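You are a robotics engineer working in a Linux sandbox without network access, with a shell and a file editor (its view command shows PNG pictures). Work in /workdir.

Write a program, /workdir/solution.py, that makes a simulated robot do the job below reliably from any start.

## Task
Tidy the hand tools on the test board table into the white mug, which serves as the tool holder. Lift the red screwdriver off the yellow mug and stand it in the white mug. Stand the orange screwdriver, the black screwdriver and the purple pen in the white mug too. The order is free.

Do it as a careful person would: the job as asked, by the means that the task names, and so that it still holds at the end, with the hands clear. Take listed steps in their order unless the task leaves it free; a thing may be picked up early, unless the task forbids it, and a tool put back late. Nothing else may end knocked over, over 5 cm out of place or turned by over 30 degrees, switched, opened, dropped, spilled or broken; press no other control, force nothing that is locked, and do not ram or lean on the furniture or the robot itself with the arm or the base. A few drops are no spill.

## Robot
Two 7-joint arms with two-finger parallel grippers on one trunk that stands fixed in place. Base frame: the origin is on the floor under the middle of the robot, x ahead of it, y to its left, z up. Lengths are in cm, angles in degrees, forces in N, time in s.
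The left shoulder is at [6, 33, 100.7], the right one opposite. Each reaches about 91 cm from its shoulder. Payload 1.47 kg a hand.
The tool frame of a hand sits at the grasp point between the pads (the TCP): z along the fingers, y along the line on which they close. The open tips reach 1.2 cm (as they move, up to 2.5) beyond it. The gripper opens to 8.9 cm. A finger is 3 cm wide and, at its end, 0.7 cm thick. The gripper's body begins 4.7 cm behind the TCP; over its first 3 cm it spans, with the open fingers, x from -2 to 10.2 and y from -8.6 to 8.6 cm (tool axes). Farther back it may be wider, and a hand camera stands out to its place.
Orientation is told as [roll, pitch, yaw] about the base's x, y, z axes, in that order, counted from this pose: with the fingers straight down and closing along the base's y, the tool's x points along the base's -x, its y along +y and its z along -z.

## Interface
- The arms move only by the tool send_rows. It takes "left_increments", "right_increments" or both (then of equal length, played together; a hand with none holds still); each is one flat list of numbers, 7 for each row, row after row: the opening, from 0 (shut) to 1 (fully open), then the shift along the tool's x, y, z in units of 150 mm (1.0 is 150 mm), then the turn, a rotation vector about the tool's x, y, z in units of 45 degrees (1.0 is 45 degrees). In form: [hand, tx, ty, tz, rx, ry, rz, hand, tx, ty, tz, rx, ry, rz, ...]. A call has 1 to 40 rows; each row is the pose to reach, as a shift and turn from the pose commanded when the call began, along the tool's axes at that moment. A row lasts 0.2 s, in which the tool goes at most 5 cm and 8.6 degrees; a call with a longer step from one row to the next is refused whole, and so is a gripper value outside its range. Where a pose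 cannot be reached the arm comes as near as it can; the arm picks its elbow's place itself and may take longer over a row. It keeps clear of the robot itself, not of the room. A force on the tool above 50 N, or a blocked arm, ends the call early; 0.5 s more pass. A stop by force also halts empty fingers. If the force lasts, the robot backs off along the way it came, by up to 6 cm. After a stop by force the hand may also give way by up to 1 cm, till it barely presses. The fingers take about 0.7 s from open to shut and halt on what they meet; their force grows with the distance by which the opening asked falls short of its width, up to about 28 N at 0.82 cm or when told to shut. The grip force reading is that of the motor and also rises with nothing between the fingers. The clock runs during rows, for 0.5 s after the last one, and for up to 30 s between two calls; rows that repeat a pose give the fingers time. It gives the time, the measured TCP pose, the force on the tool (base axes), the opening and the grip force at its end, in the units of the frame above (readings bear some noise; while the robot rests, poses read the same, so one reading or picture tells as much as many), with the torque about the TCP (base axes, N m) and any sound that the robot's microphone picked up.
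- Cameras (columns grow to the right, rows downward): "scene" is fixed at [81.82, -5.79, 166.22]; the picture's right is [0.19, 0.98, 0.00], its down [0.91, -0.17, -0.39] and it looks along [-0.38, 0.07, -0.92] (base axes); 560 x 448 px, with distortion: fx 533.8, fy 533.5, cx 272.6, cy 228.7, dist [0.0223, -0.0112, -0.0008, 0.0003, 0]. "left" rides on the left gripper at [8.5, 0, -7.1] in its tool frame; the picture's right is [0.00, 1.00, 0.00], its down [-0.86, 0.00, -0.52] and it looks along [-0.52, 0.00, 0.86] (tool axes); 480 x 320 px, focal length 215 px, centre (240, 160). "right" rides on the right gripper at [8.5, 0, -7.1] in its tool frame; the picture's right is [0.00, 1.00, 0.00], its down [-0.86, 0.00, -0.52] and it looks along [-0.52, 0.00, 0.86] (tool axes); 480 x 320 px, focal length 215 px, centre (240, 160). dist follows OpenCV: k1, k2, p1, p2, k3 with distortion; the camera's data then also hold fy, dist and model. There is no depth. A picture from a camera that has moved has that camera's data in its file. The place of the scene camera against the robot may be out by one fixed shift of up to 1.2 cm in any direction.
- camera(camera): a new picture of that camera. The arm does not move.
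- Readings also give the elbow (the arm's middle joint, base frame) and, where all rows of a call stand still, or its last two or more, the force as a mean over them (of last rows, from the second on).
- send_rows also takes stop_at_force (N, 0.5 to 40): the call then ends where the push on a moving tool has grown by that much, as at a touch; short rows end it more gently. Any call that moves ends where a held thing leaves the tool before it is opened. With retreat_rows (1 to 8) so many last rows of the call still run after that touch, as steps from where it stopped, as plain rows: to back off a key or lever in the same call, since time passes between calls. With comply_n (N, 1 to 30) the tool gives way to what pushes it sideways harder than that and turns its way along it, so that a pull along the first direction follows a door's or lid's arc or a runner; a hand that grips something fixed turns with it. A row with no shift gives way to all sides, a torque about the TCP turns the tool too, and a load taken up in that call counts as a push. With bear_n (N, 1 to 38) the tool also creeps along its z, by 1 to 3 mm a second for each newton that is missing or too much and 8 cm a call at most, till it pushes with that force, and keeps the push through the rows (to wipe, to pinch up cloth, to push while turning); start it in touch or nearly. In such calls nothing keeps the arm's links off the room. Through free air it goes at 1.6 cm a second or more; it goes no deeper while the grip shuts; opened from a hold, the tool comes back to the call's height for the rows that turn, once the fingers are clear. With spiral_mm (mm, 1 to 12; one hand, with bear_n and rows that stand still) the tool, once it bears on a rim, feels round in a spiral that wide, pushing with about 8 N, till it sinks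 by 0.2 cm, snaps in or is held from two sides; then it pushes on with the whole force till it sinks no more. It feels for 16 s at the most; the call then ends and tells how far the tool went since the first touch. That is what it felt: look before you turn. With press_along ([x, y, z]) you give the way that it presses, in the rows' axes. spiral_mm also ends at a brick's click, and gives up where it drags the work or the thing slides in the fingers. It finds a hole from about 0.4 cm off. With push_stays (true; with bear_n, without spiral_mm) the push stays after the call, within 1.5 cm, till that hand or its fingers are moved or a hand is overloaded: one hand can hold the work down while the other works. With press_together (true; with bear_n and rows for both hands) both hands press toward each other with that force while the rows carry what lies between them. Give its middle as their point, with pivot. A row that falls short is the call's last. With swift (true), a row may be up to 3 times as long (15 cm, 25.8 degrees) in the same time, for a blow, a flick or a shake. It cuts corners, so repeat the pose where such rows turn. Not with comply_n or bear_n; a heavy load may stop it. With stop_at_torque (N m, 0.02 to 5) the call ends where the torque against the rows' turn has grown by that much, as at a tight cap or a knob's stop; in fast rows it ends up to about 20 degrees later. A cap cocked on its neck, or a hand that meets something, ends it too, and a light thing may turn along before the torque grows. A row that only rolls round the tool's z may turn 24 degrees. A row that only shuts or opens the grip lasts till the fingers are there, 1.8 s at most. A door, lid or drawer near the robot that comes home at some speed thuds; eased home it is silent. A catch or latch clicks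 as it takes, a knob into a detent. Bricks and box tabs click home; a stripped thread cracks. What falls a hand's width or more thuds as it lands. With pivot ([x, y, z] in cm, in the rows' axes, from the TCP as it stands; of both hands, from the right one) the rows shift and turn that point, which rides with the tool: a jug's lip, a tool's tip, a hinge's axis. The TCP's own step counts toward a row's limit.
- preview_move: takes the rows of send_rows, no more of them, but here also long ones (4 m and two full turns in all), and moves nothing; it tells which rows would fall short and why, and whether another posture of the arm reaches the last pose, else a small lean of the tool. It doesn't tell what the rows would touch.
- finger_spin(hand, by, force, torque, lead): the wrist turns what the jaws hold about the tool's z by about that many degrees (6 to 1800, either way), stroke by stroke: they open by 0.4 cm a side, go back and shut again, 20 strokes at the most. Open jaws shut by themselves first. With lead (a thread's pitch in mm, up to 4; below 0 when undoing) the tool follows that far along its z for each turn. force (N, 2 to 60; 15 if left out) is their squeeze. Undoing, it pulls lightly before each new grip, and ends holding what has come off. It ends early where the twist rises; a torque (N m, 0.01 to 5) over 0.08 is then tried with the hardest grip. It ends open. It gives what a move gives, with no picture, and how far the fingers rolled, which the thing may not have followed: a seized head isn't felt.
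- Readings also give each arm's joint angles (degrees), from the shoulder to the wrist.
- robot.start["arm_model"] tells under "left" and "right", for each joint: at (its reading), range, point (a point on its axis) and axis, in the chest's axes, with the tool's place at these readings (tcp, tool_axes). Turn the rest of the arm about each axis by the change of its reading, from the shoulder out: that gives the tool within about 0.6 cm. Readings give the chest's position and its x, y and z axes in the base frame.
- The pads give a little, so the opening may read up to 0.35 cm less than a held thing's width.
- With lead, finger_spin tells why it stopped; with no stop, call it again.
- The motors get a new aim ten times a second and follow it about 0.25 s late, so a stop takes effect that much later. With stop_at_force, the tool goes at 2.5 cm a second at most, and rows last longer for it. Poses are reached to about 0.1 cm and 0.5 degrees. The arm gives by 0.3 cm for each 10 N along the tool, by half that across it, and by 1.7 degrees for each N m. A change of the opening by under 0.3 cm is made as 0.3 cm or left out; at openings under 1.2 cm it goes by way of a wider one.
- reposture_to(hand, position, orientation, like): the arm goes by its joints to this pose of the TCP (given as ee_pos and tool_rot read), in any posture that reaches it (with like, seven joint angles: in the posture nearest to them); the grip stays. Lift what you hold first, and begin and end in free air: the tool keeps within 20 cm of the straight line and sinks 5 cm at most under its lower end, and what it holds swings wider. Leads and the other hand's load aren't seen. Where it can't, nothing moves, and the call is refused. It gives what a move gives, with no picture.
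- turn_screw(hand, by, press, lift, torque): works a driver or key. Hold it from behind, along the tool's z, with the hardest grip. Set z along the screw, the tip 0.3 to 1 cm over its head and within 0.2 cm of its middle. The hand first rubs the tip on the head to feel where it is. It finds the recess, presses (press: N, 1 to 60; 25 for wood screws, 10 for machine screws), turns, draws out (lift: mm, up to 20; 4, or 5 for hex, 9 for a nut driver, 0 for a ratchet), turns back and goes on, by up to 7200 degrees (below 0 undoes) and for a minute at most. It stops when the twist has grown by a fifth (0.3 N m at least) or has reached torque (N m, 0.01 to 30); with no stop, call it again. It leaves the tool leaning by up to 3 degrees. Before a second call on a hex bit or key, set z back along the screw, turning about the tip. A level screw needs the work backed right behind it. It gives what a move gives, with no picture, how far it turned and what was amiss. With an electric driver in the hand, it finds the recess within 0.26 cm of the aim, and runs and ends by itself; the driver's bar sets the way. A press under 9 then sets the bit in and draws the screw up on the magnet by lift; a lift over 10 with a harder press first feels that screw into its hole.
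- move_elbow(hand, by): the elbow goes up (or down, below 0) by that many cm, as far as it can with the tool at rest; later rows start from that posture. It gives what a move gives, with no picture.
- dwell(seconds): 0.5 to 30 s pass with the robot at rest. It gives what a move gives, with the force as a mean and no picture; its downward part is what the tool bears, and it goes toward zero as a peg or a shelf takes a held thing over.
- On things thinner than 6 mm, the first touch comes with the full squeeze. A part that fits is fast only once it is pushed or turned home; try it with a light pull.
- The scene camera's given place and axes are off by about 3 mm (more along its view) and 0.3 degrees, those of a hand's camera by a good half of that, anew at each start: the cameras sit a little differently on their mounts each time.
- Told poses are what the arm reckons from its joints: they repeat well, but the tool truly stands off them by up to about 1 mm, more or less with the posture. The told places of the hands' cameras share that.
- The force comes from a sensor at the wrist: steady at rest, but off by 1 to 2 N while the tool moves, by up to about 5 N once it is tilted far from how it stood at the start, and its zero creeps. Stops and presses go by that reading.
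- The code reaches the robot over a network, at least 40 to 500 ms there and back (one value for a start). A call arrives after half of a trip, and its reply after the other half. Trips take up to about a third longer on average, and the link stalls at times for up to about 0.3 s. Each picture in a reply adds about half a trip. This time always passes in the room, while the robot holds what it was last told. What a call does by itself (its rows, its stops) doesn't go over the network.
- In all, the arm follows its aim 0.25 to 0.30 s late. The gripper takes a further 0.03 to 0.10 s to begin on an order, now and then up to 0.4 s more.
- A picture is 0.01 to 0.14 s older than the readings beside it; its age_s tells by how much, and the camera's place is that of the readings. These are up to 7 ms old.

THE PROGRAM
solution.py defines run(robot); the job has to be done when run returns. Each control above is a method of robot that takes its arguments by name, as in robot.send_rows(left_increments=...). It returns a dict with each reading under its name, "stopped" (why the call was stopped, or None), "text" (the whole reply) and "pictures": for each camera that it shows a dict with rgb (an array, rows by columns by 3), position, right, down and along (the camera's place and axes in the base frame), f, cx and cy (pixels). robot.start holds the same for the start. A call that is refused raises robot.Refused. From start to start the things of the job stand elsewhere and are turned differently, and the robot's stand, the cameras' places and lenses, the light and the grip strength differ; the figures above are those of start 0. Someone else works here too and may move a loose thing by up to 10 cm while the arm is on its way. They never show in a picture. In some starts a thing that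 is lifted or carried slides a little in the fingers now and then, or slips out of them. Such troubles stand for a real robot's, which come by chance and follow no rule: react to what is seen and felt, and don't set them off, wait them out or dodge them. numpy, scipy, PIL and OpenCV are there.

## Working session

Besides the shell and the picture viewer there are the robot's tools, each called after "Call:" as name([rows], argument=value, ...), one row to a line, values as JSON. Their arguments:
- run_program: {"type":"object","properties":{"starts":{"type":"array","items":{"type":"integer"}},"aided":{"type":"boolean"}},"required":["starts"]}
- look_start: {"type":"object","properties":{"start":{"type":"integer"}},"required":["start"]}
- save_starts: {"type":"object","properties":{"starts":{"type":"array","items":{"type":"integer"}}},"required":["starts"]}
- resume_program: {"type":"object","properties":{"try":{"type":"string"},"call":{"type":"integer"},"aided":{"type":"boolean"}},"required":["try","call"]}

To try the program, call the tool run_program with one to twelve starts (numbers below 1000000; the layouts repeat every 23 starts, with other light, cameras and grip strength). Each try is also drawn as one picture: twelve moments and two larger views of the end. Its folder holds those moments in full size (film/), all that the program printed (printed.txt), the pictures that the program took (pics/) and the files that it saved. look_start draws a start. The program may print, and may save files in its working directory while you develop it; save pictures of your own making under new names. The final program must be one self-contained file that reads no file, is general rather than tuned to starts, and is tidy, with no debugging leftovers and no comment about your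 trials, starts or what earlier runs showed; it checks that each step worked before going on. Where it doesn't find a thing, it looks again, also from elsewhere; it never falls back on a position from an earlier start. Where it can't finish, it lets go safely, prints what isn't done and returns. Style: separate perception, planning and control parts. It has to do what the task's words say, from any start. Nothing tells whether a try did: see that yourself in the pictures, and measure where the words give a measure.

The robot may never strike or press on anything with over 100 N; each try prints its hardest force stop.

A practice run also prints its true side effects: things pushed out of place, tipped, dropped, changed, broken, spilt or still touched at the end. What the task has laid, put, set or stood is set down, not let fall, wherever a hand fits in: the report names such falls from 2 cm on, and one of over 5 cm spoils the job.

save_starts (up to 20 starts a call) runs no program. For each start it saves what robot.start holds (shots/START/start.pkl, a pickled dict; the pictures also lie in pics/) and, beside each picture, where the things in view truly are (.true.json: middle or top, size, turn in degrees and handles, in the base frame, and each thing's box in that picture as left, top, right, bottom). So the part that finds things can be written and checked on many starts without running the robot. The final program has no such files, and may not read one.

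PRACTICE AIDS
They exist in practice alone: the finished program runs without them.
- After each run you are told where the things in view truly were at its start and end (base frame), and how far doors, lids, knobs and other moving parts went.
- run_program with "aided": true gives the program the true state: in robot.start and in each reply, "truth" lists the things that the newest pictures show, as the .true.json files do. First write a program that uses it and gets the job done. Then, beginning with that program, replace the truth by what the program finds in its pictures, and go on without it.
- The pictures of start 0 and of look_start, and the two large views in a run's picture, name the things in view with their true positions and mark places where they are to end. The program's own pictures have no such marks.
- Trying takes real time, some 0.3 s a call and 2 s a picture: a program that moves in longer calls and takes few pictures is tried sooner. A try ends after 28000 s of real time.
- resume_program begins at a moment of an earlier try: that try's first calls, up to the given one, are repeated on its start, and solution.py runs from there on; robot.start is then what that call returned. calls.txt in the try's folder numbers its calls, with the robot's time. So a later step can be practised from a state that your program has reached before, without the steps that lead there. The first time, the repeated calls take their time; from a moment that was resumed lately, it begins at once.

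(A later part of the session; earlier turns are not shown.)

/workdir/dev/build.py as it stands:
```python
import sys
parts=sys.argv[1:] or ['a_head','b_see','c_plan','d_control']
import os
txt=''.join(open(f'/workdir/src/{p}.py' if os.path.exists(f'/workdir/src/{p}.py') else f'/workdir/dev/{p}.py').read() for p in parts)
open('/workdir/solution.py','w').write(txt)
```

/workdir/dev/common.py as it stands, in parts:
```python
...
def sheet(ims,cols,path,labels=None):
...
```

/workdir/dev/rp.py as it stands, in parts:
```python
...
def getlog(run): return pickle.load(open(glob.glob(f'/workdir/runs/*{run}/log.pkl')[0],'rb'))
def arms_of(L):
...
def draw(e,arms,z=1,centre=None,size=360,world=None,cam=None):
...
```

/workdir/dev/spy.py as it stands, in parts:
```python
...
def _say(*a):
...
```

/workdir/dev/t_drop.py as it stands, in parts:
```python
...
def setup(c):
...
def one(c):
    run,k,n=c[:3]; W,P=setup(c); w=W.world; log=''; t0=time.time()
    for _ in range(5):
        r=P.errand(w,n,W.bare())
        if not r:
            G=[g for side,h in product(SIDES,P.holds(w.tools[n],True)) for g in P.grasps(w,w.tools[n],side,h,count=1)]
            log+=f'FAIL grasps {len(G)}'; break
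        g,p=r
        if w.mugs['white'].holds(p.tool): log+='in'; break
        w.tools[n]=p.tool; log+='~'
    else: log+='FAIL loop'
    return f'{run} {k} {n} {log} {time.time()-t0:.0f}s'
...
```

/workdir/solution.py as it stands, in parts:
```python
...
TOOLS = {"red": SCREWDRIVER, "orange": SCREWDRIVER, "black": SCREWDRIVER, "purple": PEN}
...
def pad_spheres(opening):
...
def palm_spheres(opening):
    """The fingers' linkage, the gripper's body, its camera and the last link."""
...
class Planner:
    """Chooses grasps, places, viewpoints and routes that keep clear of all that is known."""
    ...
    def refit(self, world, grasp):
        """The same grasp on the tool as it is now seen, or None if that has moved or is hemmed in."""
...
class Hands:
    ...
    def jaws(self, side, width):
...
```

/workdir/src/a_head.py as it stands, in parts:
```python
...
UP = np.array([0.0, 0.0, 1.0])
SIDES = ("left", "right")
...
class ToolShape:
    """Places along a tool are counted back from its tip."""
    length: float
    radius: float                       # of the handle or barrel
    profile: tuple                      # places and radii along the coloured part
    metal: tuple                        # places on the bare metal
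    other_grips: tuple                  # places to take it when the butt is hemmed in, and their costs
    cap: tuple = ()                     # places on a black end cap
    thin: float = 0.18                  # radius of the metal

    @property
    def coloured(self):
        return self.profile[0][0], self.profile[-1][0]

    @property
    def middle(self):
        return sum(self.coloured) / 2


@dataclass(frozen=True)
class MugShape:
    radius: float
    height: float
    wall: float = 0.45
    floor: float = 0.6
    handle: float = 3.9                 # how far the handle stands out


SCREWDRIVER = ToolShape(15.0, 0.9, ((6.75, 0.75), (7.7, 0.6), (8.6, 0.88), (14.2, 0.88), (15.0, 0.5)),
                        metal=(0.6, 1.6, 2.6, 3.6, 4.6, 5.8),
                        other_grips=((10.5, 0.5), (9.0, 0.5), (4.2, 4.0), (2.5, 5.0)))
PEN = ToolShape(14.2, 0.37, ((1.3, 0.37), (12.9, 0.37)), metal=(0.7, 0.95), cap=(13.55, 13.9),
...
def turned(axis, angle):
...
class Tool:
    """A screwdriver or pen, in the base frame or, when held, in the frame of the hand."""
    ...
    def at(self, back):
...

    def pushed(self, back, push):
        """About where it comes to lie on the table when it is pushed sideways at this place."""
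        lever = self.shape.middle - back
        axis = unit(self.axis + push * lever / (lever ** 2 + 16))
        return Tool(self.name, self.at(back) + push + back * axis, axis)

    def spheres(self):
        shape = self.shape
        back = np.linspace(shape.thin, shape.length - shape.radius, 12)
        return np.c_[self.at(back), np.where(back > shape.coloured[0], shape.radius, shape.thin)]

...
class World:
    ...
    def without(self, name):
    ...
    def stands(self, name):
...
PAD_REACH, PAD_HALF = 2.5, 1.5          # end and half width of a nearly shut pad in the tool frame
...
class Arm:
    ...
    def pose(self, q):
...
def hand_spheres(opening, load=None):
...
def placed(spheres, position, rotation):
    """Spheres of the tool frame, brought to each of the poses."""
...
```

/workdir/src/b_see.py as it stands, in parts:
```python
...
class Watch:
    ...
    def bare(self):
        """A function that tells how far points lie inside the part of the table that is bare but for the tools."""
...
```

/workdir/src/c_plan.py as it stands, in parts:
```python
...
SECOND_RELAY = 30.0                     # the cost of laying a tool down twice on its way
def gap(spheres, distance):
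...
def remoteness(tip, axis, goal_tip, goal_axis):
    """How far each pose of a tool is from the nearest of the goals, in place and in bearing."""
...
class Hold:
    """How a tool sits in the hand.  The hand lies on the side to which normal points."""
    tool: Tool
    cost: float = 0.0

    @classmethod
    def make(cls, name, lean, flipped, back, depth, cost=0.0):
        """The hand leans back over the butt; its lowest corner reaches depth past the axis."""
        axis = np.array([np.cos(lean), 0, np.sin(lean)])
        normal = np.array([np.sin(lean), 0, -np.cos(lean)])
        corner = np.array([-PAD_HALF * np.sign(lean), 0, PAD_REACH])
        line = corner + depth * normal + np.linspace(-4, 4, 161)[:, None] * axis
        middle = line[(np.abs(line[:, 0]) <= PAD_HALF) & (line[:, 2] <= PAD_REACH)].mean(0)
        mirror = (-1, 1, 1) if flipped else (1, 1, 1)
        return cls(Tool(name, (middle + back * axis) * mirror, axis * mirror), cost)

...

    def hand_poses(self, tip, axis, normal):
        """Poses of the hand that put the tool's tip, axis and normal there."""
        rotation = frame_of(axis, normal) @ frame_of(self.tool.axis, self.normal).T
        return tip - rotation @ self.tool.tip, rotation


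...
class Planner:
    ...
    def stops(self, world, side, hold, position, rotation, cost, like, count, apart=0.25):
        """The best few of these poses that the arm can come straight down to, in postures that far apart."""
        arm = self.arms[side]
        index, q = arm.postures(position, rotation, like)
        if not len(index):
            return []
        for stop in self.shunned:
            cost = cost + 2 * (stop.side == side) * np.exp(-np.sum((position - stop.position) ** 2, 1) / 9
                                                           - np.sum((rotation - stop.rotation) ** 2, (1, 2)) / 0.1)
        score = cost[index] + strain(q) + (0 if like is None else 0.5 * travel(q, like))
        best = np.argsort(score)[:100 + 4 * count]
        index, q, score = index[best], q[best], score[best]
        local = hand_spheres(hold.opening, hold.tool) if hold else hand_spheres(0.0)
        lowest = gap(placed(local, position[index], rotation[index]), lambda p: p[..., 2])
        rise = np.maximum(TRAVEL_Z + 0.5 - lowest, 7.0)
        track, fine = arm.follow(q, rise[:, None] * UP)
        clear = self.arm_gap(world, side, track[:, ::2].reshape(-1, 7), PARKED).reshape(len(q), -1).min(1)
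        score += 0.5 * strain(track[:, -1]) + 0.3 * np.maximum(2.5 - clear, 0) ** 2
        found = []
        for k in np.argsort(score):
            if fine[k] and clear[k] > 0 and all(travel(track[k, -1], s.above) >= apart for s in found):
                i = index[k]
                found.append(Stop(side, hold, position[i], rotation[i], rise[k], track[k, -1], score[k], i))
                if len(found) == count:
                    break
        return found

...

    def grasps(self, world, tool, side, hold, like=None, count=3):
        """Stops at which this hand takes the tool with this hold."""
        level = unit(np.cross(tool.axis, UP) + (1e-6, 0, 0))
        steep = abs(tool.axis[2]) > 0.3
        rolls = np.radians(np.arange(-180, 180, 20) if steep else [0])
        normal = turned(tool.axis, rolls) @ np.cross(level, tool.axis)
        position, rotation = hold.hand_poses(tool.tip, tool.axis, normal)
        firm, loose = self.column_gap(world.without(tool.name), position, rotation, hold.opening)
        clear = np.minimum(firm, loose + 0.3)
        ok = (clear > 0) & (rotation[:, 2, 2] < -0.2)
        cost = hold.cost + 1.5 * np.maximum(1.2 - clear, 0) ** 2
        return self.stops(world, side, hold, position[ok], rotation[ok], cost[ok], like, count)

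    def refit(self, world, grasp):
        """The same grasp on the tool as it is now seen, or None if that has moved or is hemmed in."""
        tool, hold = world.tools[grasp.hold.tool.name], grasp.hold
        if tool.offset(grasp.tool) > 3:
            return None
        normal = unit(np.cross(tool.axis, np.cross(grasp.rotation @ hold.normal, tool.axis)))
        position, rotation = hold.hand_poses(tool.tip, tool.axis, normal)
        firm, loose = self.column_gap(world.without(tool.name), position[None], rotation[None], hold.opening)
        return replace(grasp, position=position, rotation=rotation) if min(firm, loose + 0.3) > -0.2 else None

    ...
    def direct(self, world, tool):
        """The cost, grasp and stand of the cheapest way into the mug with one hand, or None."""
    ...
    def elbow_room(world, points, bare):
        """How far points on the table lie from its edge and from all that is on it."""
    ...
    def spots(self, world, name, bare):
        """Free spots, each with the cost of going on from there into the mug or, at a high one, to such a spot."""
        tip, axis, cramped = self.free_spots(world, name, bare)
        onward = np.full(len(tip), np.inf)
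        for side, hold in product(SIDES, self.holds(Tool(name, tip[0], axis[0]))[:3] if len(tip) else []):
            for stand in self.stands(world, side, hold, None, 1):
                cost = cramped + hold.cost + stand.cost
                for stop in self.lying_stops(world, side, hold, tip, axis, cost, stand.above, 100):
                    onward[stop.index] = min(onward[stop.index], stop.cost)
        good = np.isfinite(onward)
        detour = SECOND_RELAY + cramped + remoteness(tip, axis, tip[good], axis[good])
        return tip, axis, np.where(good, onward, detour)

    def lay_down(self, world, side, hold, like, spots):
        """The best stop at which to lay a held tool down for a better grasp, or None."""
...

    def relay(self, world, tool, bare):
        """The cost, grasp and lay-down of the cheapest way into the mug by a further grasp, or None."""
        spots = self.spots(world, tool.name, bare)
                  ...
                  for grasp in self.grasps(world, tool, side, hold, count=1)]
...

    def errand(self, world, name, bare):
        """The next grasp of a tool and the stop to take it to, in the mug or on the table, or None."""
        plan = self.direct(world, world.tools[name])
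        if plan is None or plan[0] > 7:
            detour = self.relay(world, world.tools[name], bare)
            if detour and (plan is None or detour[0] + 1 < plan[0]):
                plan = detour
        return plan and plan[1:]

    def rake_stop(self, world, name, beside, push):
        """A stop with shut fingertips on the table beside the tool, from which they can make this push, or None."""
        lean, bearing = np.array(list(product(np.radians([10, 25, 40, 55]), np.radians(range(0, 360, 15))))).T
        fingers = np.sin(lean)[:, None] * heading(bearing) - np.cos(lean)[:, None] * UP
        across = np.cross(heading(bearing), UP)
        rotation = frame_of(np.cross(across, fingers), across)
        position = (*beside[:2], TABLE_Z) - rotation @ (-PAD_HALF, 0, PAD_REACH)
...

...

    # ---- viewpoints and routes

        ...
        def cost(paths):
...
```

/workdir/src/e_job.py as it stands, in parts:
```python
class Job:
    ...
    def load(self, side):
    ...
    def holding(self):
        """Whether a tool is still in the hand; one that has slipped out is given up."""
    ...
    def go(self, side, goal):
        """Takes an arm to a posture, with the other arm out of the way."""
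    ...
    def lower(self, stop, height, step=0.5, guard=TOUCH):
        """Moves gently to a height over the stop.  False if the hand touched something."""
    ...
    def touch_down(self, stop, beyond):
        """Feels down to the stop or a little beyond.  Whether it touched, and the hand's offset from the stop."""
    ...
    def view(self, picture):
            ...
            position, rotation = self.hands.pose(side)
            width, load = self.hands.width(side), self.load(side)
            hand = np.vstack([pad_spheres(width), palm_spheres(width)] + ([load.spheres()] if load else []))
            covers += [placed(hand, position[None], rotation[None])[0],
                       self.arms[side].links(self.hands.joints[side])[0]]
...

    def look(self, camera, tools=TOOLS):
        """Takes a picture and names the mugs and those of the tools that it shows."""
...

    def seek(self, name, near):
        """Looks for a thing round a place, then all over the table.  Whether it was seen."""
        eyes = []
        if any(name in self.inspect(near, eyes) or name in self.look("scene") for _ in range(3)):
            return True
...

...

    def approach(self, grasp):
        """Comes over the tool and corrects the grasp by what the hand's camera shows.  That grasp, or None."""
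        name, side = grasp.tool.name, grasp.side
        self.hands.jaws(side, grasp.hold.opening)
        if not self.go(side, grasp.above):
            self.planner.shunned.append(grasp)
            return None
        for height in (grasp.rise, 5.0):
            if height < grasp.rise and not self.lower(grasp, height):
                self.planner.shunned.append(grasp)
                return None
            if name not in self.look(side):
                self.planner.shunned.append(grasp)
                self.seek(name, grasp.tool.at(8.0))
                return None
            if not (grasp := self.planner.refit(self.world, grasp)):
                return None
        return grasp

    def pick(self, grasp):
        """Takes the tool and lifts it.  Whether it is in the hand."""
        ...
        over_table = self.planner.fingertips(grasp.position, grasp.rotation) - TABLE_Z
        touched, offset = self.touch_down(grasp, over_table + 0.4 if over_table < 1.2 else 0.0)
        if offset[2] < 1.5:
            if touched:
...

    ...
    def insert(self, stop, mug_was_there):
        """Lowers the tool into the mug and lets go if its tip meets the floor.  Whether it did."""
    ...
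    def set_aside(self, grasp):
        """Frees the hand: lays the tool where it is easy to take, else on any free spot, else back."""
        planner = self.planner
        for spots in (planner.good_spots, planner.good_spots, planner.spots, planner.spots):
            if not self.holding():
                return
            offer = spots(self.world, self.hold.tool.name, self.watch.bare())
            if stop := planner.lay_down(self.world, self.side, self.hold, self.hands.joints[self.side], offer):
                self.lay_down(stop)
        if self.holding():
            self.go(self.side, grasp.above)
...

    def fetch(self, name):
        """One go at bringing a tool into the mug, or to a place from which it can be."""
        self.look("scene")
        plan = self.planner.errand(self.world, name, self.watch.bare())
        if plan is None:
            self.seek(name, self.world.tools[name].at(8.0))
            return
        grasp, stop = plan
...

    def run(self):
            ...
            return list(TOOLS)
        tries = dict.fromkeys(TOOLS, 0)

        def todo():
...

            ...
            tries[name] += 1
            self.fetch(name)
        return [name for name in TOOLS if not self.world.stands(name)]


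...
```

```bash
cd /workdir; python - <<'P'
p='src/c_plan.py'; s=open(p).read()
s=s.replace(s[s.index('    def rake_stop('):s.index('    # ---- viewpoints and routes')],'')
s=s.replace("local = hand_spheres(hold.opening, hold.tool) if hold else hand_spheres(0.0)\n        lowest = gap(placed(local, position[index], rotation[index]), lambda p: p[..., 2])",
 "hand = placed(hand_spheres(hold.opening, hold.tool), position[index], rotation[index])\n        lowest = gap(hand, lambda p: p[..., 2])")
s=s.replace('''    tool: Tool
    cost: float = 0.0

    @classmethod
    def make''','''    tool: Tool
    cost: float = 0.0
    twist: float = 0.0                  # by how much the shutting jaws turn a tool that lies askew between them

    @classmethod
    def make''')
old=s[s.index('    @property\n    def width(self):'):s.index('    def hand_poses(')]
new='''    @property
    def back(self):
        """The place along the tool that is between the pads."""
        return (self.tool.tip - (0, 0, PAD_REACH - 1)) @ self.tool.axis

    @property
    def width(self):
        shape = self.tool.shape
        return 2 * (shape.radius if self.back > shape.coloured[0] - PAD_HALF else shape.thin)

    @property
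    def opening(self):
        """Width of the jaws while they come over the tool or leave it."""
        return self.width / np.cos(self.twist) + 2 * PAD_HALF * abs(np.tan(self.twist)) + 1.3

    def gripped(self, tool, share=1.0):
        """The tool as the jaws will have turned it, or part of the way there."""
        axis = turned(UP, share * self.twist) @ tool.axis
        return Tool(tool.name, tool.at(self.back) + self.back * axis, axis)

'''
s=s.replace(old,new)
s=s.replace('''        """Stops at which this hand takes the tool with this hold."""
        level =''','''        """Stops at which this hand takes the tool with this hold."""
        tool = hold.gripped(tool)
        level =''')
s=s.replace('''        tool, hold = world.tools[grasp.hold.tool.name], grasp.hold
        if tool.offset''','''        hold = grasp.hold
        tool = hold.gripped(world.tools[hold.tool.name])
        if tool.offset''')
old=s[s.index('    def relay('):s.index('    def errand(')]
new='''    def twisting_holds(self, world, tool, bare):
        """Holds that come at a tool askew and have room to turn it on the table."""
        def room(pose):
            return self.elbow_room(world.without(tool.name), pose.at(np.linspace(0, tool.shape.length, 9)), bare)

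        needed = np.minimum(room(tool) - 0.2, 1.0)
        holds = [replace(hold, twist=twist, cost=hold.cost + 4 * abs(twist))
                 for hold, twist in product(self.holds(tool, any_lean=True), np.radians([20, -20, 35, -35, 50, -50]))]
        return [hold for hold in holds if all((room(hold.gripped(tool, share)) > needed).all() for share in (0.5, 1))]

    def relay(self, world, tool, holds, bare):
        """The cost, grasp and lay-down of the cheapest way into the mug by a further grasp, or None."""
        spots = self.spots(world, tool.name, bare)
        grasps = [grasp for side, hold in product(SIDES, holds) for grasp in self.grasps(world, tool, side, hold, 1)]
        plans = []
        for grasp in sorted(grasps, key=lambda stop: stop.cost):
            if sum(plan[0] < SECOND_RELAY for plan in plans) == 5:
                break
            if rest := self.lay_down(world, grasp.side, replace(grasp.hold, twist=0.0), grasp.above, spots):
                plans.append((grasp.cost + rest.cost, grasp, rest))
        return min(plans, key=lambda plan: plan[0], default=None)

'''
s=s.replace(old,new)
old=s[s.index('    def errand('):s.index('    # ---- viewpoints and routes')]
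new='''    def errand(self, world, name, bare):
        """The next grasp of a tool and the stop to take it to, in the mug or on the table, or None."""
        tool = world.tools[name]
        plan = self.direct(world, tool)
        if plan is None or plan[0] > 7:
            detour = self.relay(world, tool, self.holds(tool, any_lean=True), bare)
            if detour and (plan is None or detour[0] + 1 < plan[0]):
                plan = detour
        if plan is None or plan[0] > SECOND_RELAY:
            detour = self.relay(world, tool, self.twisting_holds(world, tool, bare), bare)
            if detour and (plan is None or detour[0] < plan[0]):
                plan = detour
        return plan and plan[1:]

'''
s=s.replace(old,new)
s=s.replace("def grasps(self, world, tool, side, hold, like=None, count=3):","def grasps(self, world, tool, side, hold, count=3):")
s=s.replace("return self.stops(world, side, hold, position[ok], rotation[ok], cost[ok], like, count)\n\n    def refit","return self.stops(world, side, hold, position[ok], rotation[ok], cost[ok], None, count)\n\n    def refit")
open(p,'w').write(s)
p='src/a_head.py'; s=open(p).read()
s=s.replace(s[s.index('    def pushed('):s.index('    def spheres(self):')],'')
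open(p,'w').write(s)
P
cat > /tmp/d.py <<'P'
import sys; sys.path.insert(0,'/workdir/dev')
from t_fail import *
C=pickle.load(open('/tmp/drops.pkl','rb'))
for c in C:
  if c[0]=='012_start4' and c[1] in(9,10):
    W,P=setup(c); w=W.world; n=c[2]
    tip,ax,on=P.spots(w,n,W.bare()); g=on<SECOND_RELAY; print(n,len(on),g.sum(),np.c_[(tip-7*ax)[g,:2],np.degrees(np.arctan2(ax[g,1],ax[g,0])),on[g]][:12].round(1).tolist())
    for _ in range(3):
        r=P.errand(w,n,W.bare()); g,p=r
        print(g.side,g.hold.tool.axis,g.hold.twist,g.cost,p.cost,w.tools[n].at(7.),w.tools[n].axis,'->',p.tool.at(7.),p.tool.axis)
        if w.mugs['white'].holds(p.tool): break
        w.tools[n]=p.tool
    print([(s,[len(P.stands(w,s,h,None,1)) for h in P.holds(w.tools[n])]) for s in SIDES], w.mugs['white'], [(m,w.stands(m)) for m in w.tools])
P
OMP_NUM_THREADS=1 python /tmp/d.py
```

```text
orange 95 13 [[68.2, 2.4, 60.0, 6.7], [68.0, 2.5, 90.0, 5.4], [72.2, 2.4, 60.0, 5.1], [76.4, 2.3, 30.0, 5.1], [76.2, 6.4, 60.0, 4.1], [80.5, -14.0, 0.0, 5.7], [80.2, -5.6, 60.0, 3.8], [80.5, 2.0, 0.0, 7.3], [80.4, 2.3, 30.0, 6.3], [80.4, 6.2, 30.0, 5.1], [80.2, 10.4, 60.0, 4.7], [80.2, 21.6, -60.0, 6.0]]
left [ 0.97  0.   -0.24] 0.0 10.194427554896963 40.925722766215806 [65.89 20.01 73.9 ] [0.42 0.91 0.  ] -> [79.75 22.43 73.9 ] [-0.5   0.87 -0.  ]
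left [-0.77  0.   -0.64] 0.0 4.645170993753087 42.24023163382914 [79.75 22.43 73.9 ] [-0.5   0.87 -0.  ] -> [79.75 22.43 73.9 ] [-0.5   0.87 -0.  ]
left [-0.77  0.   -0.64] 0.0 4.645170993753087 42.24023163382914 [79.75 22.43 73.9 ] [-0.5   0.87 -0.  ] -> [79.75 22.43 73.9 ] [-0.5   0.87 -0.  ]
[('left', [1, 1, 1, 1, 1, 1, 1, 1]), ('right', [1, 1, 1, 1, 1, 1, 1, 1])] Mug(name='white', xy=array([71.08, 15.05]), handle=np.float64(0.13962634015954636)) [('purple', np.False_), ('red', np.True_), ('orange', np.False_), ('black', np.False_)]
black 163 29 [[68.0, -1.5, 90.0, 6.6], [72.2, -1.6, 60.0, 6.5], [72.0, -1.5, 90.0, 6.3], [72.2, 2.4, 60.0, 6.9], [76.4, -14.2, -30.0, 7.1], [76.5, -10.0, 0.0, 6.4], [76.4, -10.2, -30.0, 7.2], [76.4, -5.8, 30.0, 5.3], [76.2, -5.6, 60.0, 7.3], [76.0, -5.5, 90.0, 7.5], [76.4, -1.8, 30.0, 4.5], [76.2, -1.6, 60.0, 6.3]]
right [-0.94  0.   -0.34] 0.0 3.2976868908638366 36.62986271669868 [75.12 -5.08 73.9 ] [-0.98  0.22  0.  ] -> [71.57 -5.75 73.9 ] [-0.87  0.5  -0.  ]
right [0.82 0.   0.57] -0.8726646259971648 5.417648195215744 6.191457767456995 [71.57 -5.75 73.9 ] [-0.87  0.5  -0.  ] -> [76.43 -1.75 73.9 ] [0.87 0.5  0.  ]
left [0.71 0.   0.71] 0.0 1.3054328087519285 2.9887911190921073 [76.43 -1.75 73.9 ] [0.87 0.5  0.  ] -> [71.53 14.67 80.46] [-0.15  0.13 -0.98]
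[('left', [1, 1, 1, 1, 1, 1, 1, 1]), ('right', [1, 1, 1, 1, 1, 1, 1, 1])] Mug(name='white', xy=array([71.08, 15.05]), handle=np.float64(0.13962634015954636)) [('purple', np.False_), ('red', np.True_), ('orange', np.True_), ('black', np.False_)]
```

```bash
cd /workdir; python - <<'P'
p='src/c_plan.py'; s=open(p).read()
s=s.replace('''        detour = SECOND_RELAY + cramped + remoteness(tip, axis, tip[good], axis[good])
''','''        detour = SECOND_RELAY + cramped + remoteness(tip, axis, tip[good], axis[good])
        if tool := world.tools.get(name):
            detour += 4 * np.maximum(4 - remoteness(tip, axis, tool.tip[None], tool.axis[None]), 0)
''')
open(p,'w').write(s)
P
cd dev; sed -i 's/^            G=\[g for.*/            G=[]/' t_drop.py; sed -i "s/w.tools\[n\]=p.tool; log+='~'/w.tools[n]=p.tool; log+='t' if g.hold.twist else '~'/" t_drop.py; export OMP_NUM_THREADS=1; time python t_drop.py /tmp/drop0.txt > /tmp/drop3.txt; cut -c5- /tmp/drop3.txt | paste - - -; grep -c FAIL /tmp/drop3.txt
```

```text
start6 2 black FAIL grasps 0 3s	start6 5 orange FAIL grasps 0 2s	start6 10 black tin 3s
start6 11 purple tin 4s	start4 3 purple FAIL grasps 0 2s	start4 4 red FAIL grasps 0 2s
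start4 7 purple FAIL grasps 0 3s	start4 8 red tin 3s	start4 9 orange ~~~~~FAIL loop 15s
start4 10 black ~tin 13s	start3 0 red FAIL grasps 0 2s	start3 5 orange FAIL grasps 0 2s
start3 10 black FAIL grasps 0 2s	start14 0 red tin 4s	start14 10 black FAIL grasps 0 3s
start10 4 red FAIL grasps 0 3s	start10 6 black FAIL grasps 0 2s	start10 8 red FAIL grasps 0 2s
start0 0 red tin 2s	start0 1 orange FAIL grasps 0 2s	start0 3 purple tin 3s
start0 4 red FAIL grasps 0 3s	start0 6 black FAIL grasps 0 2s	start0 8 red FAIL grasps 0 3s
start0 10 black FAIL grasps 0 3s	start117 0 red FAIL grasps 0 2s	start111 2 black FAIL grasps 0 3s
start111 8 red tin 3s	start109 0 red FAIL grasps 0 3s	start109 7 purple tin 5s
start109 8 red FAIL grasps 0 4s	start108 0 red tin 3s	start108 8 red tin 3s
start100 3 purple tin 5s	start100 7 purple tin 4s	start100 9 orange FAIL grasps 0 2s
start100 11 purple tin 5s	start61 4 red FAIL grasps 0 3s	start61 6 black FAIL grasps 0 3s
start61 9 orange tin 5s	start57 8 red FAIL grasps 0 2s	start55 9 orange FAIL grasps 0 2s
27
real	1m13.048s
user	2m15.517s
sys	0m0.685s
```

```bash
cd /workdir; python - <<'P'
p='src/e_job.py'; s=open(p).read()
old=s[s.index('    def approach('):s.index('    def pick(')]
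new='''    def approach(self, grasp):
        """Comes over the tool and corrects the grasp by what the hand's camera shows.  That grasp, or None."""
        name, side, planner = grasp.tool.name, grasp.side, self.planner
        self.hands.jaws(side, grasp.hold.opening)
        arrived = self.go(side, grasp.above)
        if arrived and name not in self.look(side):     # it was moved, or is hidden from here
            if not (self.seek(name, grasp.tool.at(8.0)) and planner.refit(self.world, grasp)):
                return None
            arrived = self.go(side, grasp.above)
        if not (closer := planner.refit(self.world, grasp)):
            return None
        if not (arrived and self.lower(closer, 5.0)):
            planner.shunned.append(closer)
            return None
        self.look(side)
        return planner.refit(self.world, closer)

'''
s=s.replace(old,new)
s=s.replace('''        planner = self.planner
        for spots in (planner.good_spots, planner.good_spots, planner.spots, planner.spots):
            if not self.holding():
                return
            offer = spots(self.world, self.hold.tool.name, self.watch.bare())
            if stop := planner.lay_down(self.world, self.side, self.hold, self.hands.joints[self.side], offer):
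                self.lay_down(stop)
''','''        for _ in range(4):
            if not self.holding():
                return
            spots = self.planner.spots(self.world, self.hold.tool.name, self.watch.bare())
            if stop := self.planner.lay_down(self.world, self.side, self.hold, self.hands.joints[self.side], spots):
                self.lay_down(stop)
''')
s=s.replace('''    def seek(self, name, near):
        """Looks for a thing round a place, then all over the table.  Whether it was seen."""
        eyes = []
''','''    def seek(self, name, near, eyes=None):
        """Looks for a thing round a place, then all over the table.  Whether it was seen."""
        eyes = [] if eyes is None else eyes
''')
s=s.replace('''    def fetch(self, name):
        """One go at bringing a tool into the mug, or to a place from which it can be."""''','''    def fetch(self, name, eyes):
        """One go at bringing a tool into the mug, or to a place from which it can be."""''')
s=s.replace('''        if plan is None:
            self.seek(name, self.world.tools[name].at(8.0))
''','''        if plan is None:                # perhaps it looks different from another side
            self.seek(name, self.world.tools[name].at(8.0), eyes)
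''')
s=s.replace('''        tries = dict.fromkeys(TOOLS, 0)
''','''        tries, eyes = dict.fromkeys(TOOLS, 0), {name: [] for name in TOOLS}
''')
s=s.replace("self.fetch(name)","self.fetch(name, eyes[name])")
s=s.replace('''            width, load = self.hands.width(side), self.load(side)
            hand = np.vstack([pad_spheres(width), palm_spheres(width)] + ([load.spheres()] if load else []))
''','''            hand = hand_spheres(self.hands.width(side), self.load(side))
''')
open(p,'w').write(s)
P
cat > dev/inject2.py <<'P'

# dev only: force twisting grasps once for each lying tool
_done=set(); _rng=np.random.default_rng()
_errand=Planner.errand
def _errand2(self,world,name,bare):
    if name!='red' and name not in _done:
        _done.add(name); t=world.tools[name]; H=self.twisting_holds(world,t,bare)
        for least in (45,30,15):
            thin=name=='black'
            G=[h for h in H if abs(h.twist)>np.radians(least) and (h.width<.5)==thin]
            r=self.relay(world,t,G,bare)
            if r: _say('   !INJECT twist',name,np.degrees(r[1].hold.twist),r[1].hold.back,r[1].hold.opening); return r[1:]
    return _errand(self,world,name,bare)
Planner.errand=_errand2
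P
cd dev; python build.py a_head b_see c_plan d_hands e_job spy inject2; python -c "import ast;ast.parse(open('/workdir/solution.py').read())"; python -m pyflakes /workdir/solution.py 2>&1 | head
```

```text
python3.13: No module named pyflakes
```

Call:
run_program(starts=[8,12,16,18])

```text
start 8: the program ran to its end; ended at 550 s after 234 calls; force stops 0; side effects: none; picture: runs/013_start8/film.png
truly, at the start (base frame, cm): terminal screwdriver middle [59.8, -4.4, 82.7], turned 45.0 degrees; mug middle [74.7, 8.1, 78.5], turned -170.0 degrees; terminal screwdriver middle [63.4, -12.6, 73.9], turned 46.0 degrees; terminal screwdriver middle [70.7, -17.0, 73.9], turned 45.0 degrees; pen middle [75.4, -20.1, 73.4], turned 45.0 degrees; door entry panel middle [55.7, 12.8, 86.6], turned -43.0 degrees; mug middle [58.4, -3.2, 77.6], turned 135.0 degrees
truly, at the end (base frame, cm): terminal screwdriver middle [77.3, 6.1, 81.0], turned 97.0 degrees; mug middle [74.7, 8.1, 78.5], turned -170.0 degrees; terminal screwdriver middle [77.0, 7.9, 80.0], turned 176.0 degrees; terminal screwdriver middle [75.8, 10.2, 80.7], turned -59.0 degrees; pen middle [74.6, 9.8, 80.3], turned -53.0 degrees; door entry panel middle [55.7, 12.8, 86.6], turned -43.0 degrees
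truly, parts that move: system test board three key slides from 0 (shut) to 2 (open) mm: -0 at the start, -0 to -0 on the way, -0 at the end; system test board six key slides from 0 (shut) to 2 (open) mm: -0 at the start, -0 to -0 on the way, -0 at the end; system test board two key slides from 0 (shut) to 2 (open) mm: -0 at the start, -0 to -0 on the way, -0 at the end; system test board nine key slides from 0 (shut) to 2 (open) mm: -0 at the start, -0 to -0 on the way, -0 at the end; system test board five key slides from 0 (shut) to 2 (open) mm: -0 at the start, -0 to -0 on the way, -0 at the end; system test board hash key slides from 0 (shut) to 2 (open) mm: -0 at the start, -0 to -0 on the way, -0 at the end; system test board eight key slides from 0 (shut) to 2 (open) mm: -0 at the start, -0 to -0 on the way, -0 at the end; system test board one key slides from 0 (shut) to 2 (open) mm: -0 at the start, -0 to -0 on the way, -0 at the end
left over [] calls 234 real 1005 flags 3

start 12: the program ran to its end; ended at 411 s after 205 calls; force stops 0; side effects: none; picture: runs/013_start12/film.png
truly, at the start (base frame, cm): terminal screwdriver middle [39.1, -33.8, 82.7], turned 0.0 degrees; mug middle [53.9, -49.3, 78.5], turned 150.0 degrees; terminal screwdriver middle [58.0, -37.6, 73.9], turned -174.0 degrees; terminal screwdriver middle [38.0, -50.4, 73.9], turned 0.0 degrees; pen middle [35.1, -56.3, 73.4], turned 22.0 degrees; door entry panel middle [48.5, -18.8, 86.6], turned -88.0 degrees; mug middle [39.0, -31.9, 77.6], turned 90.0 degrees; circuit board middle [53.2, -62.4, 73.6], turned 83.0 degrees; relay middle [66.2, -52.6, 74.7], turned 10.0 degrees; system test board one key middle [80.8, -20.0, 92.2], slid to -0.0 (shut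 0.0, open 0.2); antistatic bag middle [68.5, -8.4, 73.8]; system test board three key middle [80.8, -28.4, 92.2], slid to -0.0 (shut 0.0, open 0.2); system test board four key middle [80.3, -20.0, 88.8], slid to -0.0 (shut 0.0, open 0.2); system test board six key middle [80.3, -28.4, 88.8], slid to -0.0 (shut 0.0, open 0.2); system test board two key middle [80.8, -24.2, 92.2], slid to -0.0 (shut 0.0, open 0.2)
truly, at the end (base frame, cm): terminal screwdriver middle [56.7, -48.0, 81.0], turned -117.0 degrees; mug middle [53.9, -49.3, 78.5], turned 150.0 degrees; terminal screwdriver middle [55.1, -50.3, 80.0], turned 40.0 degrees; terminal screwdriver middle [56.3, -51.4, 80.1], turned 50.0 degrees; pen middle [57.8, -49.0, 80.4], turned -144.0 degrees; mug middle [39.0, -31.9, 77.6], turned 90.0 degrees; door entry panel middle [48.5, -18.8, 86.6], turned -88.0 degrees
truly, parts that move: system test board one key slides from 0 (shut) to 2 (open) mm: -0 at the start, -0 to -0 on the way, -0 at the end; system test board three key slides from 0 (shut) to 2 (open) mm: -0 at the start, -0 to -0 on the way, -0 at the end; system test board four key slides from 0 (shut) to 2 (open) mm: -0 at the start, -0 to -0 on the way, -0 at the end; system test board six key slides from 0 (shut) to 2 (open) mm: -0 at the start, -0 to -0 on the way, -0 at the end; system test board two key slides from 0 (shut) to 2 (open) mm: -0 at the start, -0 to -0 on the way, -0 at the end; system test board nine key slides from 0 (shut) to 2 (open) mm: -0 at the start, -0 to -0 on the way, -0 at the end; system test board five key slides from 0 (shut) to 2 (open) mm: -0 at the start, -0 to -0 on the way, -0 at the end; system test board hash key slides from 0 (shut) to 2 (open) mm: -0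 at the start, -0 to -0 on the way, -0 at the end
left over [] calls 205 real 860 flags 4

start 16: the program ran to its end; ended at 433 s after 212 calls; force stops 0; side effects: none; picture: runs/013_start16/film.png
truly, at the start (base frame, cm): terminal screwdriver middle [34.1, -25.5, 82.7], turned 0.0 degrees; mug middle [50.8, -30.9, 78.5], turned 24.0 degrees; terminal screwdriver middle [32.9, -50.8, 73.9], turned -2.0 degrees; terminal screwdriver middle [31.5, -34.7, 73.9], turned 4.0 degrees; pen middle [37.3, -44.1, 73.4], turned -20.0 degrees; door entry panel middle [43.5, -10.6, 86.6], turned -88.0 degrees; circuit board middle [48.2, -54.2, 73.6], turned 82.0 degrees; relay middle [61.2, -44.3, 74.7], turned 10.0 degrees; mug middle [34.0, -23.6, 77.6], turned 90.0 degrees; system test board three key middle [75.8, -33.4, 92.2], slid to -0.0 (shut 0.0, open 0.2); system test board six key middle [75.3, -33.4, 88.8], slid to -0.0 (shut 0.0, open 0.2); system test board nine key middle [74.8, -33.4, 85.5], slid to -0.0 (shut 0.0, open 0.2)
truly, at the end (base frame, cm): terminal screwdriver middle [48.7, -31.3, 80.0], turned -82.0 degrees; mug middle [50.8, -31.0, 78.5], turned 24.0 degrees; terminal screwdriver middle [48.7, -33.2, 80.2], turned 148.0 degrees; terminal screwdriver middle [50.4, -31.4, 80.2], turned -116.0 degrees; pen middle [46.5, -30.7, 80.5], turned -47.0 degrees; mug middle [34.0, -23.6, 77.6], turned 90.0 degrees; door entry panel middle [43.5, -10.6, 86.6], turned -88.0 degrees; circuit board middle [48.2, -54.2, 73.6], turned 82.0 degrees
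truly, parts that move: system test board three key slides from 0 (shut) to 2 (open) mm: -0 at the start, -0 to -0 on the way, -0 at the end; system test board six key slides from 0 (shut) to 2 (open) mm: -0 at the start, -0 to -0 on the way, -0 at the end; system test board nine key slides from 0 (shut) to 2 (open) mm: -0 at the start, -0 to -0 on the way, -0 at the end; system test board one key slides from 0 (shut) to 2 (open) mm: -0 at the start, -0 to -0 on the way, -0 at the end; system test board four key slides from 0 (shut) to 2 (open) mm: -0 at the start, -0 to -0 on the way, -0 at the end; system test board hash key slides from 0 (shut) to 2 (open) mm: -0 at the start, -0 to -0 on the way, -0 at the end; system test board seven key slides from 0 (shut) to 2 (open) mm: -0 at the start, -0 to -0 on the way, -0 at the end; system test board star key slides from 0 (shut) to 2 (open) mm: -0 at the start, -0 to -0 on the way, -0 at the end
left over [] calls 212 real 1875 flags 4

start 18: the program ran to its end; ended at 462 s after 197 calls; force stops 0; side effects: none; picture: runs/013_start18/film.png
truly, at the start (base frame, cm): terminal screwdriver middle [51.7, 10.8, 82.7], turned 45.0 degrees; mug middle [73.0, 10.3, 78.5], turned -165.0 degrees; terminal screwdriver middle [59.0, 3.2, 73.9], turned 45.0 degrees; terminal screwdriver middle [62.6, -1.8, 73.9], turned 45.0 degrees; pen middle [67.2, -4.9, 73.4], turned 45.0 degrees; door entry panel middle [47.6, 28.0, 86.6], turned -43.0 degrees; mug middle [50.2, 12.0, 77.6], turned 135.0 degrees
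truly, at the end (base frame, cm): terminal screwdriver middle [75.2, 8.6, 80.9], turned 98.0 degrees; mug middle [73.0, 10.3, 78.5], turned -165.0 degrees; terminal screwdriver middle [74.5, 11.5, 80.0], turned -128.0 degrees; terminal screwdriver middle [73.2, 10.2, 80.2], turned 95.0 degrees; pen middle [77.5, 10.9, 80.5], turned 180.0 degrees; door entry panel middle [47.6, 28.0, 86.6], turned -43.0 degrees; antistatic bag middle [57.9, 46.0, 73.8]
truly, parts that move: system test board three key slides from 0 (shut) to 2 (open) mm: -0 at the start, -0 to -0 on the way, -0 at the end; system test board six key slides from 0 (shut) to 2 (open) mm: -0 at the start, -0 to -0 on the way, -0 at the end; system test board nine key slides from 0 (shut) to 2 (open) mm: -0 at the start, -0 to -0 on the way, -0 at the end; system test board two key slides from 0 (shut) to 2 (open) mm: -0 at the start, -0 to -0 on the way, -0 at the end; system test board five key slides from 0 (shut) to 2 (open) mm: -0 at the start, -0 to -0 on the way, -0 at the end; system test board hash key slides from 0 (shut) to 2 (open) mm: -0 at the start, -0 to -0 on the way, -0 at the end; system test board eight key slides from 0 (shut) to 2 (open) mm: -0 at the start, -0 to -0 on the way, -0 at the end; system test board zero key slides from 0 (shut) to 2 (open) mm: -0 at the start, -0 to -0 on the way, -0 at the end
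left over [] calls 197 real 843 flags 3
```

```bash
cd /workdir/dev; ./tr.sh 013_start8 013_start12 013_start16 013_start18
```

```text
== 013_start8
feS{boprwy}#1 
[5] red l b35 c1.1+1.3 ap{bopry}#2 ap{bopry}#3 Tfree0.02 w1.79 st{pw}#4 inS{y}#5 T-0.21 insert se{boprwy}#7 feS{bopy}#8 
  !INJECT twist orange -50.0 9.117518787853195 7.675563666131372

[40] orange r b-160 c8.9+40.4 RELAY ap{bopy}#9 ap{boy}#10 Tfree-0.47 w1.68 T0.01 lay_down se{oprwy}#11 feS{prwy}#12 
[66] orange r b-160 c6.5+9.5 RELAY ap{oprwy}#13 ap{op}#14 T0.02 w0.36 T0.06 lay_down se{oy}#15 feS{boprwy}#16 
[89] orange l b35 c2.7+2.9 ap{o}#17 ap{o}#18 T-0.13 w1.68 st{prw}#19 inS{y}#20 T-0.19 insert se{boprwy}#22 feS{bpy}#23 
  !INJECT twist black -50.0 3.938156581185725 5.435321355452378

[125] black r b25 c8.6+6.2 RELAY ap{bp}#24 ap{p}#25 T-0.23 w0.36 T-0.03 lay_down se{boprwy}#26 feS{orwy}#27 
[150] black r b45 c0.9+3.8 ap{borwy}#28 ap{bp}#29 T-0.02 w1.68 st{orwy}#30 inS{}#31 T0.18 insert se{boprwy}#33 feS{bopwy}#34 
  !INJECT twist purple 50.0 12.111848369917558 6.026496409659335

[180] purple r b35 c4.4+6.9 RELAY ap{py}#35 ap{p}#36 Tfree-0.36 w0.75 T0.24 lay_down se{bprwy}#37 feS{boprwy}#38 
[203] purple r b45 c0.8+5.2 ap{boprw}#39 ap{p}#40 T0. w0.85 st{borwy}#41 inS{}#42 T0.17 insert se{boprwy}#44 S{boprwy}#45
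== 013_start12
feS{boprwy}#1 
[5] red r b0 c4.0+2.0 ap{bpry}#2 ap{bpry}#3 Tfree0.03 w1.76 st{bpwy}#4 inS{wy}#5 T0.61 insert se{boprw}#6 feS{boprwy}#7 
  !INJECT twist orange -50.0 12.728156581185726 7.675563666131372

[38] orange r b25 c5.2+3.4 RELAY ap{boprw}#8 ap{o}#9 Tfree-0.51 w1.67 T-0.07 lay_down se{bopy}#10 feS{bopy}#11 
[61] orange r b35 c0.7+0.9 ap{oy}#12 ap{o}#13 T-0.11 w1.65 st{rwy}#14 inS{y}#15 T0.05 insert se{borwy}#17 feS{boprwy}#18 
  !INJECT twist black -50.0 4.290690289717052 5.435321355452378

[88] black r b12 c10.3+6.6 RELAY ap{boprw}#19 ap{bp}#20 T-0.38 w0.35 T-0.12 lay_down se{by}#21 feS{boprwy}#22 
[112] black r b45 c1.3+2.8 ap{bp}#23 ap{b}#24 T-0.09 w1.67 st{orwy}#25 inS{y}#26 T0. insert se{borwy}#28 feS{boprwy}#29 
  !INJECT twist purple 50.0 3.4448483699175583 6.026496409659335

[141] purple r b35 c5.2+8.2 RELAY ap{boprwy}#30 ap{p}#31 T-0.4 
  !STOP 153 fetch.pick send_rows stopped in row 3 (right hand): the held thing left the tool; the commanded pose is now the measured one
PICKFAIL w0.0 se{boprw}#32 PURPLE>99.0 feS{boprwy}#33 
[157] purple r b45 c1.5+1.8 ap{py}#34 ap{p}#35 T0.28 PICKFAIL w2.0 se{p}#36 feS{boprwy}#37 
[173] purple r b35 c2.5+2.3 ap{p}#38 ap{p}#39 T-0.07 w0.84 st{borwy}#40 inS{y}#41 T0.14 insert se{boprwy}#43 S{borwy}#44
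== 013_start16
feS{boprwy}#1 
[4] red r b0 c5.0+1.8 ap{bopry}#2 ap{bpry}#3 Tfree0.04 w1.77 st{bopw}#4 inS{y}#5 T0.58 insert se{boprwy}#7 feS{y}#8 
  !INJECT twist orange 20.0 8.619848369917557 4.307430693255249

[36] orange r b35 c4.8+5.8 RELAY ap{bopy}#9 ap{bop}#10 T-0.21 w1.73 T-0.06 lay_down se{boprwy}#11 feS{boprwy}#12 
[60] orange r b45 c1.1+1.4 ap{borwy}#13 ap{o}#14 T-0.1 w1.63 st{prwy}#15 inS{}#16 T0.07 insert se{boprwy}#18 feS{bpy}#19 
  !INJECT twist black -50.0 4.0635216938143275 5.435321355452378

[88] black r b-14 c10.7+6.0 RELAY ap{bpy}#20 ap{py}#21 T-0.38 w0.36 T-0.14 lay_down se{boprw}#22 feS{boprwy}#23 
[113] black r b35 c1.2+2.7 ap{bp}#24 ap{bp}#25 T-0.12 w1.67 st{oprw}#26 inS{y}#27 T0.16 insert se{boprwy}#29 feS{p}#30 
  !INJECT twist purple -50.0 3.4448483699175583 6.026496409659335

[144] purple r b35 c5.7+7.6 RELAY ap{p}#31 ap{p}#32 Tfree-0.45 
  !STOP 154 fetch.pick send_rows stopped in row 3 (right hand): the held thing left the tool; the commanded pose is now the measured one
PICKFAIL w0.0 se{py}#33 PURPLE>99.0 feS{y}#34 
[158] purple r b-14 c3.2+7.5 RELAY ap{py}#35 ap{p}#36 T-0.09 w0.84 T0.01 lay_down se{p}#37 feS{boprwy}#38 
[182] purple r b45 c1.1+2.1 ap{boprwy}#39 ap{p}#40 T-0.09 w0.84 st{borwy}#41 inS{y}#42 T0.28 insert se{boprwy}#44 S{borwy}#45
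== 013_start18
feS{boprwy}#1 
[3] red l b45 c1.0+1.4 ap{boprwy}#2 ap{bopry}#3 Tfree-0.03 w1.79 st{owy}#4 inS{y}#5 T-0.11 insert se{bprwy}#7 feS{boprwy}#8 
  !INJECT twist orange 50.0 8.646446609406725 7.675563666131372

[38] orange r b45 c4.8+6.6 RELAY ap{boprwy}#9 ap{boy}#10 Tfree-0.53 w1.68 T-0.07 lay_down se{boprwy}#11 feS{bprw}#12 
[61] orange r b35 c0.7+2.0 ap{orwy}#13 ap{oy}#14 T-0.1 w1.68 st{bprw}#15 inS{}#16 T0.16 insert se{boprwy}#18 feS{bp}#19 
  !INJECT twist black -50.0 4.290690289717052 5.435321355452378

[90] black l b12 c9.5+9.9 RELAY ap{boprw}#20 ap{p}#21 T-0.41 w0.36 T-0.11 lay_down se{b}#22 feS{boprwy}#23 
[117] black l b25 c2.1+4.3 ap{b}#24 ap{b}#25 T-0.11 w1.68 st{oprw}#26 inS{wy}#27 T0.06 insert se{boprw}#28 feS{oprwy}#29 
  !INJECT twist purple 50.0 12.111848369917558 6.026496409659335

[144] purple r b35 c4.2+7.3 RELAY ap{py}#30 ap{p}#31 Tfree-0.44 w0.76 T0.2 lay_down se{boprwy}#32 feS{oprwy}#33 
[167] purple r b35 c0.8+5.0 ap{boprwy}#34 ap{py}#35 T-0.06 w0.84 st{orw}#36 inS{w}#37 T0.07 insert se{boprwy}#38 S{oprwy}#39
```

```bash
cd /workdir/dev; sed -n '/^14[1-9]/,/^17[0-9]/p' ../runs/013_start12/trace.txt | cut -c1-260; sed -n '145,160p' ../runs/013_start12/calls.txt | cut -c1-200; cat > /tmp/s.py <<'P'
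import sys; sys.path.insert(0,'/workdir/dev')
from rp import *
L=getlog(sys.argv[1]); A=arms_of(L); idx=[int(a) for a in sys.argv[2:]]
for e in L[2:]: e.setdefault('after',e['before'])
sheet([cv2.resize(draw(L[i],A,1),(480,320)) for i in idx],3,'/workdir/v/a.png',[f"{i} {L[i]['tag']}" for i in idx])
P
cp /tmp/s.py show.py; python show.py 013_start12 31 32 34 35 36 39
```

```text
141 t283 fetch | look (scene) -> {boprwy} #29
   !INJECT twist purple 50.0 3.4448483699175583 6.026496409659335
141 t283 fetch | errand () -> (<purple right b35 c5.2 tip[ 39.01 -51.7   73.37] ax[0.35 0.94 0.  ]> <purple right b35 c8.2 tip[ 40.   -42.9   73.37] ax[0. 1. 0.]>) 
145 t296 approach | look (right) -> {boprwy} #30
147 t304 approach | look (right) -> {p} #31
150 t311 pick | lower () -> False 
150 t311 pick | touch_down () -> (True [ 0.03  0.03 -0.4 ]) 
   !STOP 153 fetch.pick send_rows stopped in row 3 (right hand): the held thing left the tool; the commanded pose is now the measured one
153 t314 fetch | pick () -> False w0.0
156 t318 seek | look (right) -> {boprw} #32 purple>99.0 [ 41.03 -52.89  73.37][0.72 0.7  0.  ]
157 t318 fetch | look (scene) -> {boprwy} #33
157 t318 fetch | errand () -> (<purple right b45 c1.5 tip[ 41.03 -52.89  73.37] ax[ 0.72  0.7  -0.  ]> <purple right b45 c1.8 tip[ 55.45 -49.85  73.6 ] ax[ 0.1  -0.18 -0.98]>) 
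161 t329 approach | look (right) -> {py} #34
163 t336 approach | look (right) -> {p} #35
166 t342 pick | lower () -> False 
166 t342 pick | touch_down () -> (True [ 0.01 -0.04  0.28]) 
170 t348 fetch | pick () -> False w2.0
145 296.0 s camera
146 303.9 s send_rows
147 303.9 s camera
148 305.8 s send_rows
149 307.9 s send_rows
150 311.0 s send_rows
151 311.8 s send_rows
152 313.5 s send_rows
153 314.5 s send_rows
154 317.2 s send_rows
155 318.3 s reposture_to
156 318.4 s camera
157 320.7 s camera
158 326.7 s send_rows
159 327.9 s reposture_to
160 329.4 s reposture_to
```

View /workdir/v/a.png

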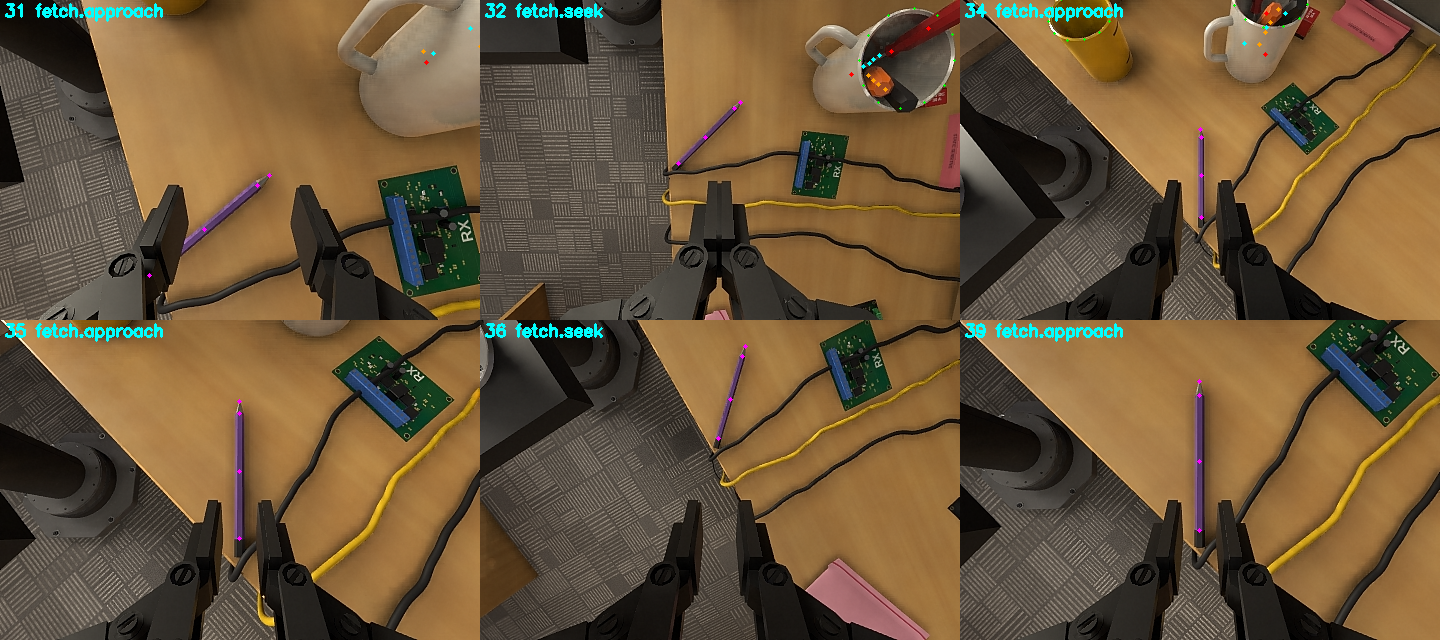

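```bash
cd /workdir; python - <<'P'
p='src/e_job.py'; s=open(p).read()
s=s.replace('''        touched, offset = self.touch_down(grasp, over_table + 0.4 if over_table < 1.2 else 0.0)
''','''        feel = 0.0 if grasp.hold.twist else 0.4         # wide open fingers are too short to feel the table
        touched, offset = self.touch_down(grasp, over_table + feel if over_table < 1.2 else 0.0)
''')
open(p,'w').write(s)
p='src/c_plan.py'; s=open(p).read()
s=s.replace("holds = [replace(hold, twist=twist, cost=hold.cost + 4 * abs(twist))","holds = [replace(hold, twist=twist, cost=hold.cost + abs(twist) * (4 + 0.5 * abs(hold.back - 8)))")
open(p,'w').write(s)
P
cd dev; python build.py a_head b_see c_plan d_hands e_job spy; for s in 200 201 202 203 204 205 206 207 209 210 211 213 215 216 217 218 219 220 221 222; do echo -n "$s:$((s%23)) "; done
```

```text
200:16 201:17 202:18 203:19 204:20 205:21 206:22 207:0 209:2 210:3 211:4 213:6 215:8 216:9 217:10 218:11 219:12 220:13 221:14 222:15 
```

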